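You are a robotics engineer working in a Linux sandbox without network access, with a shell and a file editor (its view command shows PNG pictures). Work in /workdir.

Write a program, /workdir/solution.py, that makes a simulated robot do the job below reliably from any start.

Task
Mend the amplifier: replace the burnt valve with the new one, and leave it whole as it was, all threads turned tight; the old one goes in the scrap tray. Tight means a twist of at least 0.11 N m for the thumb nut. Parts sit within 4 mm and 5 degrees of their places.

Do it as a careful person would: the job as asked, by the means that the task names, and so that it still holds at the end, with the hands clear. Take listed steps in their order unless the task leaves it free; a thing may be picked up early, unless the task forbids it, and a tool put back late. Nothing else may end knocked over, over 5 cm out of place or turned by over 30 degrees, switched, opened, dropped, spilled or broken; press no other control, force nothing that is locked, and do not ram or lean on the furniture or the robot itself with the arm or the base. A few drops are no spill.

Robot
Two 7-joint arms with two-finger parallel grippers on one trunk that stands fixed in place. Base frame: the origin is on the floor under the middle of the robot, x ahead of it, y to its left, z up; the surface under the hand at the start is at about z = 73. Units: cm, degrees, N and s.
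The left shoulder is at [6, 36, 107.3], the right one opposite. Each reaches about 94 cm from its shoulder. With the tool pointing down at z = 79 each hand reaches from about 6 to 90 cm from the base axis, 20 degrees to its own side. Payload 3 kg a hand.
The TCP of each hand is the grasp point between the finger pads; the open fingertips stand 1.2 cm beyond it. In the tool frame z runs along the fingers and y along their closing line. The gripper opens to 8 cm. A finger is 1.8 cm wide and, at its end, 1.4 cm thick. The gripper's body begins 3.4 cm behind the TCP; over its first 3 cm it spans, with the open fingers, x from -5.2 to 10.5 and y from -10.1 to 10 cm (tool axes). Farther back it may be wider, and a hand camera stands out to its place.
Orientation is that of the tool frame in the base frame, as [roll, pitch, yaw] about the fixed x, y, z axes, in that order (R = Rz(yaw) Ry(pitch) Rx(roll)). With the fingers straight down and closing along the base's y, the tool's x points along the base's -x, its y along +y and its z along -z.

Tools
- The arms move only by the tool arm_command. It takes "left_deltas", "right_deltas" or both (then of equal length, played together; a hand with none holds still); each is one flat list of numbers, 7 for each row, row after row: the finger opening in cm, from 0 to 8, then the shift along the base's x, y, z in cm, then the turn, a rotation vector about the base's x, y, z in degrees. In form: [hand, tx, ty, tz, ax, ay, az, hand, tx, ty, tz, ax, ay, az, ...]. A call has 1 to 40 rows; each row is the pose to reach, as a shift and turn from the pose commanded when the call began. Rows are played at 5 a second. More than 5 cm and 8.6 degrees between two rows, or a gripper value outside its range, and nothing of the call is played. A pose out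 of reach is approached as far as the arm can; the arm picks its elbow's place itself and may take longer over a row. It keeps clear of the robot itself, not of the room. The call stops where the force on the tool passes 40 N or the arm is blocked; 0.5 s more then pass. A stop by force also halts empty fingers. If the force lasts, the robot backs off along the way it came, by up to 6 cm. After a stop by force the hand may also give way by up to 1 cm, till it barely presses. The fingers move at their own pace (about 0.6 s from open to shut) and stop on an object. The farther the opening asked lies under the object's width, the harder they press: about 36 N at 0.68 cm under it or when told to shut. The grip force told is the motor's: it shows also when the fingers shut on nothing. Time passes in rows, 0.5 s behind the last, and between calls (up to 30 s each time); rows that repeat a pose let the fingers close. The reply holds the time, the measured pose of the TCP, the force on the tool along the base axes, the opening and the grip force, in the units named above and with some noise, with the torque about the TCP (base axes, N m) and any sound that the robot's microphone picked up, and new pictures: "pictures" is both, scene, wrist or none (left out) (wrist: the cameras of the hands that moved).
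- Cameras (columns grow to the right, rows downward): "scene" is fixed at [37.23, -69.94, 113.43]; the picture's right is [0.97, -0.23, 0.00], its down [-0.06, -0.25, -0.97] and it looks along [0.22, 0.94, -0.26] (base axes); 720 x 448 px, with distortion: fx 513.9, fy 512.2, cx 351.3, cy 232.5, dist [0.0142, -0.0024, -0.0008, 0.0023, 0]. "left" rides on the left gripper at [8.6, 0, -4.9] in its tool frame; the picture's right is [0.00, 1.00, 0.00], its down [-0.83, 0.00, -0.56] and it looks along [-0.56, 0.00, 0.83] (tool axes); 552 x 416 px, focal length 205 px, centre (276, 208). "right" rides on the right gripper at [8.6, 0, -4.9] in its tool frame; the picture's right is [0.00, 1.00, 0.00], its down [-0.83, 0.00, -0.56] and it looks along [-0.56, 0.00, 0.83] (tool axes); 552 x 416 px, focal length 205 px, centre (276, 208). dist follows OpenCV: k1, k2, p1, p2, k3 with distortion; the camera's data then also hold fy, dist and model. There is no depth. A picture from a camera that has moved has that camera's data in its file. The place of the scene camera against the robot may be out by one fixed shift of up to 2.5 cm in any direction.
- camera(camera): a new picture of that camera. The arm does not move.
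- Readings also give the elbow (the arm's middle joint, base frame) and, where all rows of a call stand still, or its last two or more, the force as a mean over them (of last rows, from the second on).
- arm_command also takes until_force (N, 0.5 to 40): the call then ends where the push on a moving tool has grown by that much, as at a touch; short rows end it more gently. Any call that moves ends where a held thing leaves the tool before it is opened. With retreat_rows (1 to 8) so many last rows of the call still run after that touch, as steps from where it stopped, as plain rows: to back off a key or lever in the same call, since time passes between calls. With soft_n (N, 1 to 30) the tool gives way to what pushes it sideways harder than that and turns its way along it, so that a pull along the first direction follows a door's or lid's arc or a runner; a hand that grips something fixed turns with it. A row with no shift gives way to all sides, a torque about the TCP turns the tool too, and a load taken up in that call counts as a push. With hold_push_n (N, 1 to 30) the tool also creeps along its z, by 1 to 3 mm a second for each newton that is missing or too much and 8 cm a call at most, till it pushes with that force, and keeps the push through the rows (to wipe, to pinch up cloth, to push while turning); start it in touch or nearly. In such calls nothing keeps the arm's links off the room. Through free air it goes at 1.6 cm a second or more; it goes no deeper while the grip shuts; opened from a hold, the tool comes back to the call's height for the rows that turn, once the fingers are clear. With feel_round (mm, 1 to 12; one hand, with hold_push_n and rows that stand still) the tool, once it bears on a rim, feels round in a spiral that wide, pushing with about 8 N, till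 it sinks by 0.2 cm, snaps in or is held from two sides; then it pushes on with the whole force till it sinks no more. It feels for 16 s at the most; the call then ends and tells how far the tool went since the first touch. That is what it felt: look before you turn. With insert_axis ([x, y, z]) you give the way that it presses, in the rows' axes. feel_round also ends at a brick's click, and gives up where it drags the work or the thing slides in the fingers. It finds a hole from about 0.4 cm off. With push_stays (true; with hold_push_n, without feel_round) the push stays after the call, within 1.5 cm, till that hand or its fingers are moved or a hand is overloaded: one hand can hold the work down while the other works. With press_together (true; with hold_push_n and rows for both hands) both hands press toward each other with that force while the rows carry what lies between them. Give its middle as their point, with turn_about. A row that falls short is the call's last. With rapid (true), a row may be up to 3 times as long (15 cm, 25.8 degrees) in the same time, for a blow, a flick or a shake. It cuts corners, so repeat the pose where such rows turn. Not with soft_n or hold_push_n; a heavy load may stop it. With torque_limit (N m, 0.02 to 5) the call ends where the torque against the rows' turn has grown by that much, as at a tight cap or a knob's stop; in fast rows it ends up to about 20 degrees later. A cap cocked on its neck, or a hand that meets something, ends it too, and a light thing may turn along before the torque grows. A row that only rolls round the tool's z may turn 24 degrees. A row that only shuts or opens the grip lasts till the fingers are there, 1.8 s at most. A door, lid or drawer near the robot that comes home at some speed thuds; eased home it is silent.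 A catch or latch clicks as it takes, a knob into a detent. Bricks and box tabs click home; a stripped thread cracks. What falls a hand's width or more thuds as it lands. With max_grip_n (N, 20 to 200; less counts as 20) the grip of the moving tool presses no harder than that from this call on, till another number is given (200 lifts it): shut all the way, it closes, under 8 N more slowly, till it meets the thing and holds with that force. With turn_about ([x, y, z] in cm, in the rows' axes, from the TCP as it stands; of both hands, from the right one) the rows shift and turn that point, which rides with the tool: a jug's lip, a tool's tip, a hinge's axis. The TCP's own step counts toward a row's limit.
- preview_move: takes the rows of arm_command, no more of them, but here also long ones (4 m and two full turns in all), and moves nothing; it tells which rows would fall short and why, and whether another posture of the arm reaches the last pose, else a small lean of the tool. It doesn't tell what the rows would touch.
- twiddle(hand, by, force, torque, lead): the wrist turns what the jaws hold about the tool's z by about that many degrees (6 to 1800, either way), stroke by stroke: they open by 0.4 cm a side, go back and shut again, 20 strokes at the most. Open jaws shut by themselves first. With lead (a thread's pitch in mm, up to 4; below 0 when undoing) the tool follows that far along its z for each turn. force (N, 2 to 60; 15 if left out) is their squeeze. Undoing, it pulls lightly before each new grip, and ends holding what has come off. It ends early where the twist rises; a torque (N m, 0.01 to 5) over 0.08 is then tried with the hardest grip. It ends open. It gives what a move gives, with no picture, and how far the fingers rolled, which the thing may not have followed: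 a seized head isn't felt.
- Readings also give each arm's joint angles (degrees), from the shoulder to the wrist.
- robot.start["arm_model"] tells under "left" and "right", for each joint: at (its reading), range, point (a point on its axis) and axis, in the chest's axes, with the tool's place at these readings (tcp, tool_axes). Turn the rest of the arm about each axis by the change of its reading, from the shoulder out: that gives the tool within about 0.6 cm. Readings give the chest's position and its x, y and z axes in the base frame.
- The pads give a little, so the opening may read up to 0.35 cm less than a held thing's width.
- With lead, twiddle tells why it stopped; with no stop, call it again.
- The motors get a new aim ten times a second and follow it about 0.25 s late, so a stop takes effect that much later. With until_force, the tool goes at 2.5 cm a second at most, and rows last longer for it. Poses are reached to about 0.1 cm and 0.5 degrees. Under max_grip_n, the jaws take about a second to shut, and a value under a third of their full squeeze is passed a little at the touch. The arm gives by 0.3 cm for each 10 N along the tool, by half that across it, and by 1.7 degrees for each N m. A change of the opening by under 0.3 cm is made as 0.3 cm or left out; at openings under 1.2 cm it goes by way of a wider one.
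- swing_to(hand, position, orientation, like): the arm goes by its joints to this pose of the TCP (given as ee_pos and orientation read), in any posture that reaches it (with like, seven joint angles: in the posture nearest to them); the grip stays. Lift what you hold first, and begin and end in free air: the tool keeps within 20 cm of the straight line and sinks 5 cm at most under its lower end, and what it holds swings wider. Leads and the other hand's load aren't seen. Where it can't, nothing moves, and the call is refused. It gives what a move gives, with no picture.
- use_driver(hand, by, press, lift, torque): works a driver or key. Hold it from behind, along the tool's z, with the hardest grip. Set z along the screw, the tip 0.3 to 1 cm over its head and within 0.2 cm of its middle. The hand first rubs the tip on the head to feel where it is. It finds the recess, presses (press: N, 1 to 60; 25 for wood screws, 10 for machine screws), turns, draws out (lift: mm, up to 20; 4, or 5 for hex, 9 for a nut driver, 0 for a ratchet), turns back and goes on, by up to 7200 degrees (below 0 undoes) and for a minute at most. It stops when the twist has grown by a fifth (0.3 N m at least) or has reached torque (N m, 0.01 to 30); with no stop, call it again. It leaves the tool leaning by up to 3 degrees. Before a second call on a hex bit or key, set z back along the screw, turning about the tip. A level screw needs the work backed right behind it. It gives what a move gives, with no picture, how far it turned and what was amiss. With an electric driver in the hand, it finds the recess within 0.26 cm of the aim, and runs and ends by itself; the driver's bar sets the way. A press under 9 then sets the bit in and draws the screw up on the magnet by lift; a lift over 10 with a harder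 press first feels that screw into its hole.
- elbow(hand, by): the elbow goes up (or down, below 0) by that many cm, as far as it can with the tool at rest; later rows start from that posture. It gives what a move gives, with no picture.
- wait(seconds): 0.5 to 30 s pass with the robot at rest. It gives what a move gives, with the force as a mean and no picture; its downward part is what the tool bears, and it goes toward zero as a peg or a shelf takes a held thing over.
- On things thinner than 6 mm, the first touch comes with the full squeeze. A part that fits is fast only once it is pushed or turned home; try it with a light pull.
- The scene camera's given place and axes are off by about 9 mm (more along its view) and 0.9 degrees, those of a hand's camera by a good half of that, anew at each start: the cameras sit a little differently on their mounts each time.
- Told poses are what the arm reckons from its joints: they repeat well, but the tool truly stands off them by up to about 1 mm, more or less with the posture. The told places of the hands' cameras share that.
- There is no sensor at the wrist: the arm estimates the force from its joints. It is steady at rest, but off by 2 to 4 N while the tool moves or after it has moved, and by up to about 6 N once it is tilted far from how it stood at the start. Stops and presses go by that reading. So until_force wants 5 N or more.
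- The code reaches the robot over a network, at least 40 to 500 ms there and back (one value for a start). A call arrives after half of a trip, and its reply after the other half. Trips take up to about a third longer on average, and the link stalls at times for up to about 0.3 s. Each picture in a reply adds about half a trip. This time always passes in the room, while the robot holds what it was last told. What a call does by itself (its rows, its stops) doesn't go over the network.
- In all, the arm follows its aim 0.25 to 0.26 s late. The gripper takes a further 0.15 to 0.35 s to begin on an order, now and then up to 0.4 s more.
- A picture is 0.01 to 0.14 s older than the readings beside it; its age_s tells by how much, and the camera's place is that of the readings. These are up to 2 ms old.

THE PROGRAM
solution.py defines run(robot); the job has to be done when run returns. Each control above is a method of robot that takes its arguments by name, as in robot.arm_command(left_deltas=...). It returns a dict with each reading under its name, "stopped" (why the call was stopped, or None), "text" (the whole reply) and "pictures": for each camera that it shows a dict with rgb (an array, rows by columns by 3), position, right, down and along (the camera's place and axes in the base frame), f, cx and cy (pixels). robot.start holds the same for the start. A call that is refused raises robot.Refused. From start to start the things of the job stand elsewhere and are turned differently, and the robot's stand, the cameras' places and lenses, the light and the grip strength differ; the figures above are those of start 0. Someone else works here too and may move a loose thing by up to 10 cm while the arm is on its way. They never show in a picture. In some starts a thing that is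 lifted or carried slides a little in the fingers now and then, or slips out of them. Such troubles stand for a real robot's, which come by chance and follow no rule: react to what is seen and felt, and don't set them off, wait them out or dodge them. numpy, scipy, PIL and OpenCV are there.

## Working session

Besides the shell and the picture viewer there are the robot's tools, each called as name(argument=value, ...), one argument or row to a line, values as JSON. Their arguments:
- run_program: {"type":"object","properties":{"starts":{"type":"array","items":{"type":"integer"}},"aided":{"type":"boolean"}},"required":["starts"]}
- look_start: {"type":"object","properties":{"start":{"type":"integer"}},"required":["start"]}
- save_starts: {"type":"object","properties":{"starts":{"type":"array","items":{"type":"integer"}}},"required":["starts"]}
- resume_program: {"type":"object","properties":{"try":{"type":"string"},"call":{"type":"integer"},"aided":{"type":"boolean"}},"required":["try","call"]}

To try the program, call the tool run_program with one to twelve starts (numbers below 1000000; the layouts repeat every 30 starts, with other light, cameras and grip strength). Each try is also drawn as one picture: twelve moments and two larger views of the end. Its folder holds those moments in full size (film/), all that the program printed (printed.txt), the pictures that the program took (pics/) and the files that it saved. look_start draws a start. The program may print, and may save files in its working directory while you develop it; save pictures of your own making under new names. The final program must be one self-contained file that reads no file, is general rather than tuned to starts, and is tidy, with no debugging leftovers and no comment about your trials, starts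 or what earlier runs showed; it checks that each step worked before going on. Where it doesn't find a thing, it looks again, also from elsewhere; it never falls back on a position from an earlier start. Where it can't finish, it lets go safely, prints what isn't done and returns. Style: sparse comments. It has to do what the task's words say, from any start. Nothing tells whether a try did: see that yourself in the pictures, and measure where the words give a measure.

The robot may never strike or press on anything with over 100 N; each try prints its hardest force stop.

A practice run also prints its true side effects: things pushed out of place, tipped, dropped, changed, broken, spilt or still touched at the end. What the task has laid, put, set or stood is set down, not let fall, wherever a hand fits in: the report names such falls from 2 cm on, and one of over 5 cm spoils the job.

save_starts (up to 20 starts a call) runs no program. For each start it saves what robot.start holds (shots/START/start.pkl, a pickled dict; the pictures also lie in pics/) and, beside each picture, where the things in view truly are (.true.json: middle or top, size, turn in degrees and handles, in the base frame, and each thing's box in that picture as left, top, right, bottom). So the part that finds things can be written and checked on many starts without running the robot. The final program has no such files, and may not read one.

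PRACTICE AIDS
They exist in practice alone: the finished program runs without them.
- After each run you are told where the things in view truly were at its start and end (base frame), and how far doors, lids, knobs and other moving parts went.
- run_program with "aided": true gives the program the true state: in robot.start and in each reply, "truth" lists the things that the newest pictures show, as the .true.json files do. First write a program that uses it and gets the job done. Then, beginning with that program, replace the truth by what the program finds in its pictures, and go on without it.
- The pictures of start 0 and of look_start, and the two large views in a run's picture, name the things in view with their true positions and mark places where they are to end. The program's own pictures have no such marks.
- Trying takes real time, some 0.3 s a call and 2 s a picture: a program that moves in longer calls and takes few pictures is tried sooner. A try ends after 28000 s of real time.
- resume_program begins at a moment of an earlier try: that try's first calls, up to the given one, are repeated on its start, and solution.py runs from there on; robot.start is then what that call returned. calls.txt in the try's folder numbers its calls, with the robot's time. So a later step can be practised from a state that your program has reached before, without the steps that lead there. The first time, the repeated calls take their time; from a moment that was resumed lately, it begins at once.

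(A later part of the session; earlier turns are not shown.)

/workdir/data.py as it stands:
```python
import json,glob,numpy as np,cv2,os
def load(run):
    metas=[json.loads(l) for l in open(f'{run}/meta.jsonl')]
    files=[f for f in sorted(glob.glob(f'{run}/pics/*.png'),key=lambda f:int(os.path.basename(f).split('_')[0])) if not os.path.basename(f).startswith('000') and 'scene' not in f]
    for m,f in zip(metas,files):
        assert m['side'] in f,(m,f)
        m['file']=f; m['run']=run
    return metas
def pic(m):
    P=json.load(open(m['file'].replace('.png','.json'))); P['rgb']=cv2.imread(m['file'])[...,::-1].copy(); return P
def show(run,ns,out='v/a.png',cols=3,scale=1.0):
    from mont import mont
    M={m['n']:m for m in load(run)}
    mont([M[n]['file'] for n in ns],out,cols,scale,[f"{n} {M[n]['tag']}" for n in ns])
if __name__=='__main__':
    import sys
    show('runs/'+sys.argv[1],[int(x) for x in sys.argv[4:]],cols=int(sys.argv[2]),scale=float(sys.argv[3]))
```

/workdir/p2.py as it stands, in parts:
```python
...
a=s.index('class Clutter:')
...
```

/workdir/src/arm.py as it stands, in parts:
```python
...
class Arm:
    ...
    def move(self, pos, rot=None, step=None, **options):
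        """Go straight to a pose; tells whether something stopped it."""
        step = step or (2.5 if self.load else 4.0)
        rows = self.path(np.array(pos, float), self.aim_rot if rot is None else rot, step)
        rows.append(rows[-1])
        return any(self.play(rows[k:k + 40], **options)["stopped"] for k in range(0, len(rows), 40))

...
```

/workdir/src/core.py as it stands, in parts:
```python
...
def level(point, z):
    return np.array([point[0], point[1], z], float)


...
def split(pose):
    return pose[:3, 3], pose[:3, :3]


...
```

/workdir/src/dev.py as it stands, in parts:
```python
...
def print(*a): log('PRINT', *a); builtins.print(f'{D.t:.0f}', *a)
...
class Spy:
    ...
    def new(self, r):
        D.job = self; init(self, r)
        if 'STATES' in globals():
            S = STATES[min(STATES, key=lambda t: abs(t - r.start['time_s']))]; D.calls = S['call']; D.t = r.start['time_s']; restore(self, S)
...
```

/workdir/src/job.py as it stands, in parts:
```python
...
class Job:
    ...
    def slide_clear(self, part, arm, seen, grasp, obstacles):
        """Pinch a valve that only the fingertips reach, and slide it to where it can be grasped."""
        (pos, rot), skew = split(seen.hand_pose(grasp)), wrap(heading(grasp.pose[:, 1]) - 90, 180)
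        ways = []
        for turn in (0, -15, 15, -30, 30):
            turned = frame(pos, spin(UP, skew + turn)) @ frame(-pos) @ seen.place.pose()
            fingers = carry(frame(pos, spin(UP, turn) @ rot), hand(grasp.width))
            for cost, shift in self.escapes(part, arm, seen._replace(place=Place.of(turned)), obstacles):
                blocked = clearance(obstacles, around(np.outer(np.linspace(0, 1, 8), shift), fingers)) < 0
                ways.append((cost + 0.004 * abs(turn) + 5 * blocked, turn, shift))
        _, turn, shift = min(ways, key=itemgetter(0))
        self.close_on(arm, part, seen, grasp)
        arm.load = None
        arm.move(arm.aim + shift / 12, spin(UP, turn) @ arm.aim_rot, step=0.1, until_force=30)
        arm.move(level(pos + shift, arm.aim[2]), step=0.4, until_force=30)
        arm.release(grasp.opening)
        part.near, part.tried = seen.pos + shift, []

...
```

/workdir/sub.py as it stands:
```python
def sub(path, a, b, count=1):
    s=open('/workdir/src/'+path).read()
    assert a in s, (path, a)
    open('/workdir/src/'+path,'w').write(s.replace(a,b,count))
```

```bash
cd /workdir; cat runs/053_start85/calls.txt | cut -c1-160 | sed -n 28,75p; python3 data.py 053_start85 4 0.6 9 11 12 13 14 15 16 17; python3 - <<'E'
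import json
for l in open('/workdir/runs/053_start85/meta.jsonl'):
    m=json.loads(l)
    print(m['n'],m['call'],m['tag'],[ (t['name'],t.get('centre'),t.get('yaw')) for t in m['truth'] if t['name'] in('holder','valve','scrap tray') or 'hold' in t['name']][:4] if m['n']>8 else '')
E
```

```text
28 66.2 s arm_command
29 69.3 s arm_command
30 71.9 s arm_command
31 74.0 s arm_command
32 77.9 s wait
33 79.2 s arm_command
34 80.9 s arm_command
35 83.4 s arm_command
36 86.5 s arm_command
37 86.9 s camera
38 89.1 s arm_command
39 89.5 s camera
40 91.2 s preview_move
41 93.3 s arm_command
42 93.7 s camera
43 94.4 s preview_move
44 94.7 s preview_move
45 97.1 s arm_command
46 99.0 s arm_command
47 99.4 s camera
48 101.2 s arm_command
49 101.6 s camera
50 103.1 s arm_command
51 105.8 s arm_command
52 107.9 s arm_command
53 109.8 s arm_command
54 111.7 s arm_command
55 114.4 s arm_command
56 116.1 s arm_command
57 120.5 s arm_command
58 122.2 s arm_command
59 124.0 s arm_command
60 126.3 s arm_command
61 128.0 s arm_command
62 128.4 s camera
63 130.4 s preview_move
64 131.8 s arm_command
65 133.8 s arm_command
66 134.2 s camera
67 135.9 s arm_command
68 136.3 s camera
69 137.9 s arm_command
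70 140.5 s arm_command
71 142.4 s arm_command
72 144.3 s arm_command
73 147.4 s arm_command
74 150.4 s arm_command
75 153.9 s arm_command
1 3 rough_amp<calibrate<attempt 
2 5 calibrate<attempt<experiment 
3 7 calibrate<attempt<experiment 
4 9 calibrate<attempt<experiment 
5 11 calibrate<attempt<experiment 
6 13 calibrate<attempt<experiment 
7 15 calibrate<attempt<experiment 
8 17 close_in<find<fetch 
9 19 close_in<find<fetch [('valve', [58.6, 5.2, 83.3], -90.0), ('valve', [60.1, -12.7, 74.5], -153.0), ('scrap tray', [68.3, -19.0, 74.6], -90.0), ('valve holder', [55.3, -17.5, 73.9], -90.0)]
10 23 close_on<slide_clear<plan_grasp [('valve', [58.6, 5.2, 83.3], -90.0), ('valve', [60.1, -12.7, 74.5], -153.0), ('valve holder', [55.3, -17.5, 73.9], -90.0), ('scrap tray', [68.3, -19.0, 74.6], -90.0)]
11 25 close_on<slide_clear<plan_grasp [('valve', [58.6, 5.2, 83.3], -90.0), ('valve', [60.1, -12.7, 74.5], -153.0), ('valve holder', [55.3, -17.5, 73.9], -90.0), ('scrap tray', [68.3, -19.0, 74.6], -90.0)]
12 37 close_in<find<fetch [('valve', [58.6, 5.2, 83.3], -90.0), ('valve', [60.1, -16.3, 74.5], 156.0), ('scrap tray', [69.3, -19.3, 74.6], -93.0), ('valve holder', [54.8, -17.6, 73.9], -89.0)]
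13 39 close_in<find<fetch [('valve', [58.6, 5.2, 83.3], -90.0), ('valve', [60.1, -16.3, 74.5], 156.0), ('scrap tray', [69.3, -19.3, 74.6], -93.0), ('valve holder', [54.8, -17.6, 73.9], -89.0)]
14 42 free_place<pick<fetch [('valve', [58.6, 5.2, 83.3], -90.0), ('valve', [60.1, -16.3, 74.5], 156.0), ('valve holder', [54.8, -17.6, 73.9], -89.0), ('scrap tray', [69.3, -19.3, 74.6], -93.0)]
15 47 close_on<pick<fetch [('valve', [58.6, 5.2, 83.3], -90.0), ('valve', [60.1, -16.3, 74.5], 156.0), ('valve holder', [54.8, -17.6, 73.9], -89.0), ('scrap tray', [69.3, -19.3, 74.6], -93.0)]
16 49 close_on<pick<fetch [('valve', [58.6, 5.2, 83.3], -90.0), ('valve', [60.1, -16.3, 74.5], 156.0), ('valve holder', [54.8, -17.6, 73.9], -89.0), ('scrap tray', [69.3, -19.3, 74.6], -93.0)]
17 62 close_in<find<fetch [('valve', [58.6, 5.2, 83.3], -90.0), ('valve', [41.3, -10.8, 74.6], -70.0), ('valve holder', [50.1, -16.7, 73.9], -100.0), ('scrap tray', [69.6, -19.3, 74.6], -93.0)]
18 66 close_on<pick<fetch [('valve', [58.6, 5.2, 83.3], -90.0), ('valve', [41.3, -10.8, 74.6], -70.0), ('valve holder', [50.1, -16.7, 73.9], -100.0), ('scrap tray', [69.6, -19.3, 74.6], -93.0)]
19 68 close_on<pick<fetch [('valve', [58.6, 5.2, 83.3], -90.0), ('valve', [41.3, -10.8, 74.6], -70.0), ('valve holder', [50.1, -16.7, 73.9], -100.0), ('scrap tray', [69.6, -19.3, 74.6], -93.0)]
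20 80 check_amp<finish<attempt [('valve', [58.6, 5.2, 83.3], -90.0), ('valve', [60.5, 3.9, 97.0], -86.0), ('valve holder', [50.1, -16.7, 73.9], -100.0), ('scrap tray', [69.6, -19.3, 74.6], -93.0)]
```

View /workdir/v/a.png

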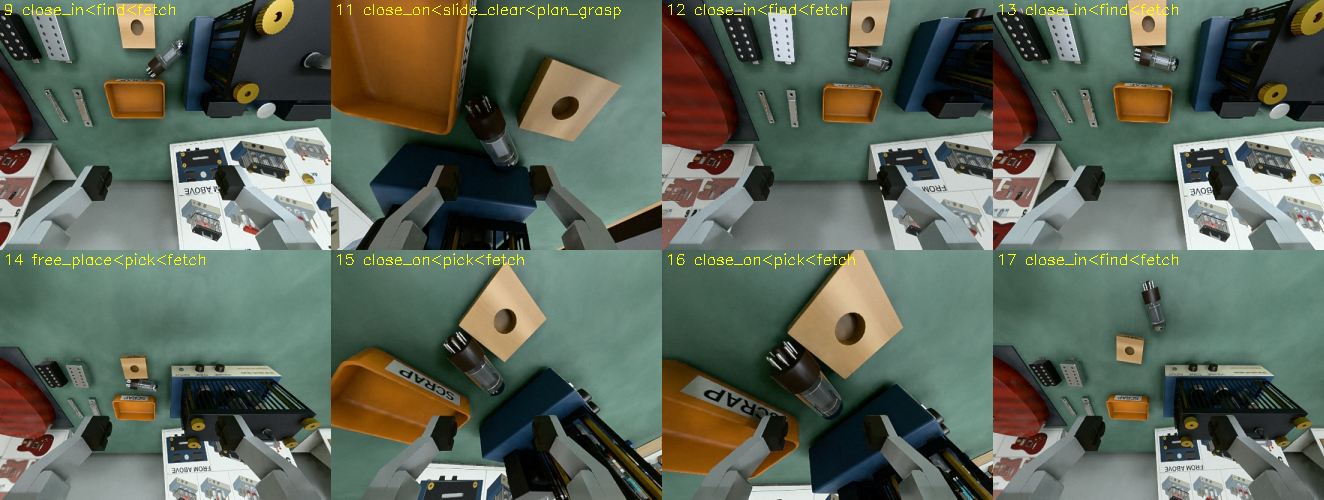

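```bash
cd /workdir; ls runs/053_start85/film; python3 - <<'E'
from PIL import Image
import glob
fs=sorted(glob.glob('/workdir/runs/053_start85/film/*'))
ims=[Image.open(f) for f in fs]
print([(f.split('/')[-1],i.size) for f,i in zip(fs,ims)])
sel=ims[5:9]
w,h=sel[0].size
M=Image.new('RGB',(2*w,2*h))
for k,i in enumerate(sel): M.paste(i,((k%2)*w,(k//2)*h))
M.save('/workdir/v/a.png')
E
```

```text
00_0s.png
01_12s.png
02_29s.png
03_56s.png
04_69s.png
05_83s.png
06_99s.png
07_112s.png
08_128s.png
09_144s.png
10_174s.png
11_191s.png
[('00_0s.png', (640, 400)), ('01_12s.png', (640, 400)), ('02_29s.png', (640, 400)), ('03_56s.png', (640, 400)), ('04_69s.png', (640, 400)), ('05_83s.png', (640, 400)), ('06_99s.png', (640, 400)), ('07_112s.png', (640, 400)), ('08_128s.png', (640, 400)), ('09_144s.png', (640, 400)), ('10_174s.png', (640, 400)), ('11_191s.png', (640, 400))]
```

View /workdir/v/a.png

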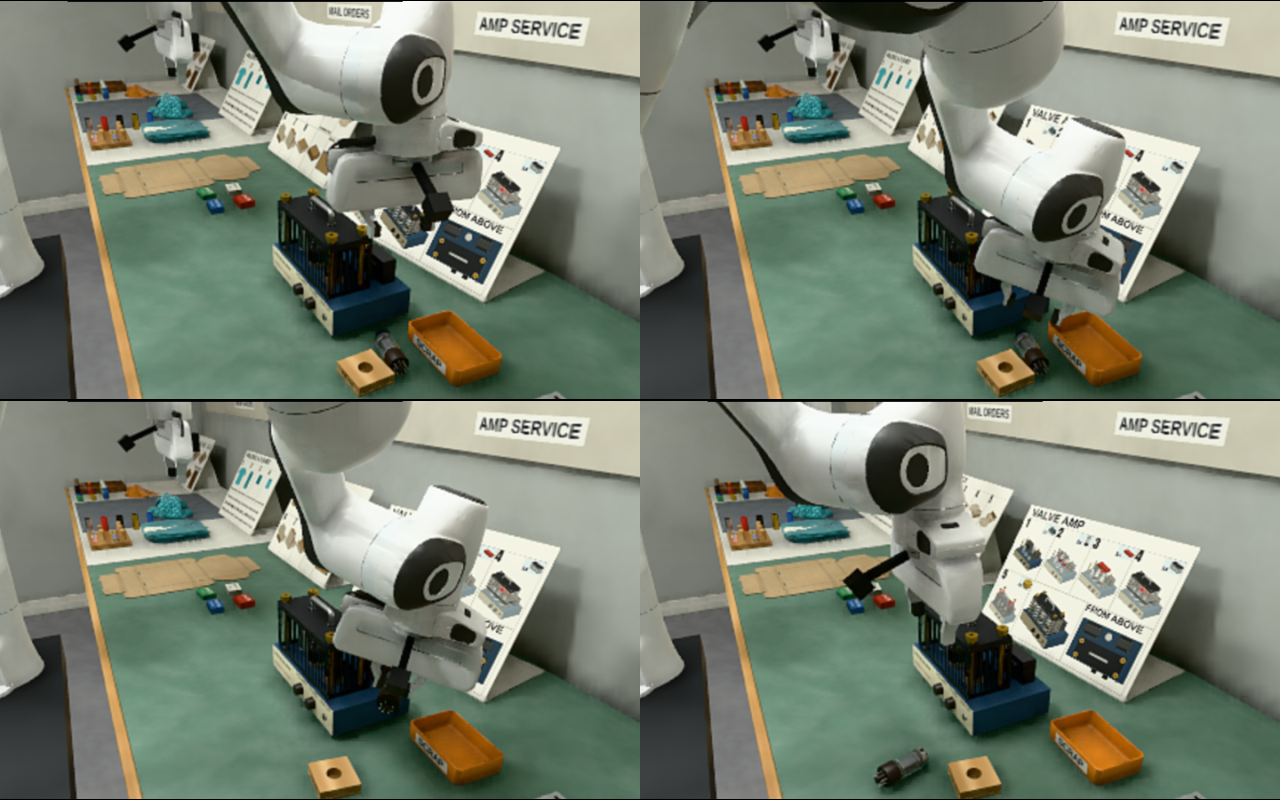

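```bash
cd /workdir; python3 - <<'E'
from sub import sub
sub('job.py','''        arm.move(level(pos + shift, arm.aim[2]), step=0.4, until_force=30)
''','''        for _ in range(2):  # the pinch may ride up on the glass, which ends a move but still draws the valve along
            arm.move(level(pos + shift, arm.aim[2]), step=0.4, until_force=30)
''')
E
grep -l "damper slipped\|valve slipped" runs/0{1,2,3,4}*/log.txt | while read f; do echo == $f; grep -n -B3 -A5 "damper slipped\|valve slipped" $f | cut -c1-200 | head -24; done 2>/dev/null | head -150; cat inj.py e18.py
```

```text
== runs/028_start2/log.txt
64-   591 c244   #50 again VALVE [44.42, -7.89, 74.55] yaw 206.5 share 0.49 | err [0.32, 0.01] z 74.5 yaw 129.0 tilt 92
65-   596 c247   grip right new valve 3.07 [44.37, -7.95, 74.57] ([0.0, 0.0, 1.6], 0.0)
66-   598 c248    stop right [44.38, -7.94, 77.04] the held thing left the tool; the commanded pose is now the measured o
67:   598 c248 PRINT Setback: the new valve slipped out of the fingers
68-   612 c255   #51 check_amp [-0.06, -0.08] -0.2 alike 0.76
69-   618 c258   #52 find right VALVE [44.88, -7.64, 74.55] yaw 207.8 share 0.68 | err [-0.02, -0.04] z 74.5 yaw 129.0 tilt 92
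70-   622 c262   #53 again VALVE [45.16, -7.61, 74.55] yaw 206.9 share 0.54 | err [0.26, -0.01] z 74.5 yaw 129.0 tilt 92
71-   624 c264   #54 again VALVE [45.3, -7.59, 74.55] yaw 206.7 share 0.40 | err [0.4, 0.01] z 74.5 yaw 129.0 tilt 92
72-   628 c266   grip right new valve 2.77 [45.11, -7.63, 74.53] ([0.0, 0.0, 1.6], 0.0)
== runs/030_start1/log.txt
49-   517 c220    ['heard: pop']
50-   518 c221    ['heard: thud']
51-   518 c221   DROPPED burnt valve [63.5, 14.4, 99.1] local [-0.1, -4.6, 99.1]
52:   518 c221 PRINT Setback: the burnt valve slipped out of the fingers
53-   527 c226   LANDED {'name': 'burnt valve', 'centre': [63.5, 14.4, 83.4], 'yaw': -88.0, 'tilt': 0, 'foot_top_z': [79.0, 87.7]} [-0.1, -4.6, 83.4]
54-   537 c232 END cpu 4
== runs/030_start10/log.txt
48-   526 c222   ARMED burnt valve 4.8
49-   528 c223    ['heard: pop']
50-   530 c224   DROPPED burnt valve [68.6, -5.5, 95.4] local [-0.0, -4.5, 95.4]
51:   530 c224 PRINT Setback: the burnt valve slipped out of the fingers
52-   540 c230   LANDED {'name': 'burnt valve', 'centre': [68.5, -5.6, 83.4], 'yaw': -97.0, 'tilt': 0, 'foot_top_z': [79.0, 87.7]} [-0.1, -4.6, 83.4]
53-   549 c236 END cpu 4
== runs/030_start19/log.txt
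48-   526 c221   ARMED burnt valve 8.2
49-   528 c222    ['heard: pop']
50-   530 c223   DROPPED burnt valve [58.6, -5.6, 99.1] local [-0.0, -4.7, 99.1]
51:   530 c223 PRINT Setback: the burnt valve slipped out of the fingers
52-   539 c228   LANDED {'name': 'burnt valve', 'centre': [58.6, -5.5, 83.4], 'yaw': -102.0, 'tilt': 0, 'foot_top_z': [79.0, 87.7]} [-0.1, -4.6, 83.4]
53-   548 c234 END cpu 4
== runs/030_start25/log.txt
62-   574 c252   ARMED burnt valve 4.2
63-   577 c253    ['heard: pop']
64-   578 c254   DROPPED burnt valve [58.6, -0.6, 93.6] local [-0.0, -4.6, 93.6]
65:   578 c254 PRINT Setback: the burnt valve slipped out of the fingers
66-   588 c260   LANDED {'name': 'burnt valve', 'centre': [58.6, -0.6, 83.4], 'yaw': -90.0, 'tilt': 0, 'foot_top_z': [79.0, 87.7]} [-0.0, -4.5, 83.4]
67-   598 c266 END cpu 4
== runs/030_start26/log.txt
48-   542 c221   ARMED burnt valve 6.0
49-   545 c222    ['heard: pop']
50-   546 c223   DROPPED burnt valve [63.5, 4.5, 95.5] local [-0.1, -4.5, 95.5]
51:   546 c223 PRINT Setback: the burnt valve slipped out of the fingers
52-   557 c229   LANDED {'name': 'burnt valve', 'centre': [63.6, 4.4, 83.4], 'yaw': -93.0, 'tilt': 0, 'foot_top_z': [79.0, 87.7]} [-0.0, -4.6, 83.4]
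53-   567 c235 END cpu 4
== runs/030_start28/log.txt
44-   525 c206   ARMED valve damper 4.8
45-   529 c209    ['heard: thud']
46-   529 c209   DROPPED valve damper [55.8, 14.1, 92.4] local [-2.9, 5.1, 92.4]
47:   529 c209 PRINT Setback: the valve damper slipped out of the fingers
48-   540 c215   LANDED {'name': 'valve damper', 'centre': [46.8, 0.6, 73.7], 'yaw': -76.0, 'tilt': 0, 'foot_top_z': [73.0, 74.5]} [-11.9, -8.4, 73.7]
49-   561 c227   #43 find left DAMPER [46.81, 0.6, 74.5] yaw -76.1 share 1.00 | err [0.01, -0.0] z 73.7 yaw -76.0 tilt 0
50-   561 c227 PRINT Setback: the valve damper lies where no hand gets at it
51-   568 c232   #44 find left DAMPER [46.79, 0.61, 74.5] yaw -76.0 share 1.00 | err [-0.01, 0.01] z 73.7 yaw -76.0 tilt 0
52-   568 c232 PRINT Setback: the valve damper lies where no hand gets at it
== runs/030_start29/log.txt
43-   526 c204   grip left valve damper 3.93 [63.55, 12.21, 87.85] handy
44-   526 c204   ARMED valve damper 4.6
45-   530 c207   DROPPED valve damper [60.7, 19.0, 92.4] local [-2.9, 5.0, 92.4]
46:   530 c207 PRINT Setback: the valve damper slipped out of the fingers
47-   541 c213   LANDED {'name': 'valve damper', 'centre': [43.0, 16.4, 73.7], 'yaw': 162.0, 'tilt': 0, 'foot_top_z': [73.0, 74.5]} [-20.6, 2.4, 73.7]
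48-   561 c225   #43 find left DAMPER [43.04, 16.34, 74.5] yaw -18.2 share 1.00 | err [0.04, -0.06] z 73.7 yaw 162.0 tilt 0
49-   564 c229   #44 berth [49.7, 46.0] 0.0
50-   569 c232   #45 again DAMPER [42.98, 16.39, 74.5] yaw -18.3 share 1.00 | err [-0.02, -0.01] z 73.7 yaw 162.0 tilt 0
51-   571 c234   #46 again DAMPER [43.04, 16.34, 74.5] yaw -18.3 share 0.86 | err [0.04, -0.06] z 73.7 yaw 162.0 tilt 0
--
58-   611 c253    ['heard: pop']
59-   614 c255    ['heard: thud']
60-   614 c255   DROPPED burnt valve [59.0, 7.1, 99.8] local [-4.6, -6.9, 99.8]
61:   614 c255 PRINT Setback: the burnt valve slipped out of the fingers
62-   623 c260   LANDED {'name': 'burnt valve', 'centre': [53.1, 2.9, 74.6], 'yaw': -53.0, 'tilt': 92, 'foot_top_z': [72.4, 76.7]} [-10.5, -11.1, 74.6]
63-   634 c266 END cpu 4
== runs/030_start3/log.txt
48-   526 c219   ARMED burnt valve 6.8
49-   529 c220    ['heard: pop']
50-   530 c221   DROPPED burnt valve [58.6, 4.4, 97.3] local [-0.1, -4.6, 97.3]
51:   530 c221 PRINT Setback: the burnt valve slipped out of the fingers
52-   540 c226   LANDED {'name': 'burnt valve', 'centre': [58.5, 4.4, 83.4], 'yaw': -101.0, 'tilt': 0, 'foot_top_z': [79.0, 87.7]} [-0.1, -4.6, 83.4]
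53-   549 c232 END cpu 4
== runs/040_start35/log.txt
70-   673 c299   #49 again DAMPER [44.53, 41.09, 74.5] yaw -0.2 share 1.00 | err [0.03, -0.01] z 73.7 yaw 0.0 tilt 0
71-   677 c301   grip left valve damper 3.94 36.6 [44.45, 41.14, 74.38] handy
72-   679 c302    stop left [44.47, 41.14, 76.93] the held thing left the tool; the commanded pose is now the measured o
73:   679 c302 PRINT Setback: the valve damper slipped out of the fingers
74-   690 c308   #50 check_amp [-0.02, 0.04] 0.1 alike 0.75
75-   692 c310   #51 find left DAMPER [44.49, 40.59, 74.5] yaw -1.0 share 1.00 | err [-0.01, 0.09] z 73.7 yaw -1.0 tilt 0
76-   696 c314   #52 again none
77-   696 c314 PRINT Setback: the valve damper is no longer where it was seen
78-   707 c320   #53 check_amp [-0.02, 0.05] 0.2 alike 0.75
== runs/045_start46/log.txt
80-   634 c285   #49 again VALVE [42.21, 0.45, 74.55] yaw 83.5 share 0.54 | err [0.21, 0.15] z 74.5 yaw 160.0 tilt 92
81-   638 c288   grip right new valve 3.07 40.4 [41.75, -1.7, 74.55] handy
82-   640 c289    stop right [41.77, -1.78, 77.08] the held thing left the tool; the commanded pose is now the measured o
83:   640 c289 PRINT Setback: the new valve slipped out of the fingers
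84-   654 c296   #50 check_amp [-0.04, 0.0] 0.1 alike 0.73
85-   660 c298    POSTURE right True [47.0, -2.0, 97.0] [-24.8, 11.8, 65.8, 128.2, -14.7, 47.9, 50.6]
86-   660 c299   #51 find right VALVE [42.14, 0.17, 74.55] yaw 81.4 share 0.71 | err [0.04, 0.07] z 74.5 yaw 160.0 tilt 92
87-   664 c301    POSTURE right False [45.0, -46.0, 108.0] [-40.0, -28.2, 23.5, 143.4, 12.2, 63.3, -24.5]
88-   669 c304   #52 again VALVE [42.07, 0.16, 74.55] yaw 81.2 share 0.61 | err [-0.03, 0.06] z 74.5 yaw 160.0 tilt 92

# ---- practice only: drop injection ----
class I: plan = {}; gone = 0.0; at = None; rng = np.random.default_rng(); last = None
def arm_drop(A, o, load):
    todo = I.plan.get(load.part.name)
    I.gone, I.at = 0.0, None
    if todo and todo[0][0](A):
        I.at = I.rng.uniform(*todo[0][1]); log('  ARMED', load.part.name, round(I.at, 1))
wrap_fn(Arm, 'grip', after=arm_drop)
_play = Arm.play
def play(A, poses, **k):
    if A.load and I.at is not None:
        p = A.aim
        for i, (_, q, _r) in enumerate(poses):
            I.gone += norm(q - p); p = q
            if I.gone > I.at:
                load, A.load, I.at = A.load, None, None; I.plan[load.part.name].pop(0)
                wide = load.grasp.width + 2.5
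                rest = (poses[i:] + [poses[-1]] * 3)[:3]
                _play(A, poses[:i] + [(wide, q, r) for _, q, r in rest])
                load.part.near, load.part.astray, I.last = A.pos, True, load.part
                log('  DROPPED', load.part.name, r1(A.pos, 1), 'local', r1(A.amp.local(A.pos), 1))
                raise Setback(f"the {load.part.name} slipped out of the fingers")
    return _play(A, poses, **k)
Arm.play = play
def experiment(robot):
    job = Job(robot); steps = job.steps(); R = I.rng
    def arm_up(name, n, span):
        left = [R.integers(n)]
        def when(A):
            left[0] -= 1
            return left[0] < 0
        I.plan[name] = [(when, span)]
    for k, s in enumerate(steps[:11]):
        if k == 7 and R.random() < 0.6: arm_up('valve damper', 1, (3, 60))
        if k == 8: arm_up('burnt valve', 2, (4, 50))
        if k == 9: arm_up('new valve', 2, (6, 50))
        if k == 10: arm_up('valve damper', 1, (15, 70))
        if not job.attempt(*s[1:]): print('FAILED', s[0]); break
    job.attempt(job.finish)
```

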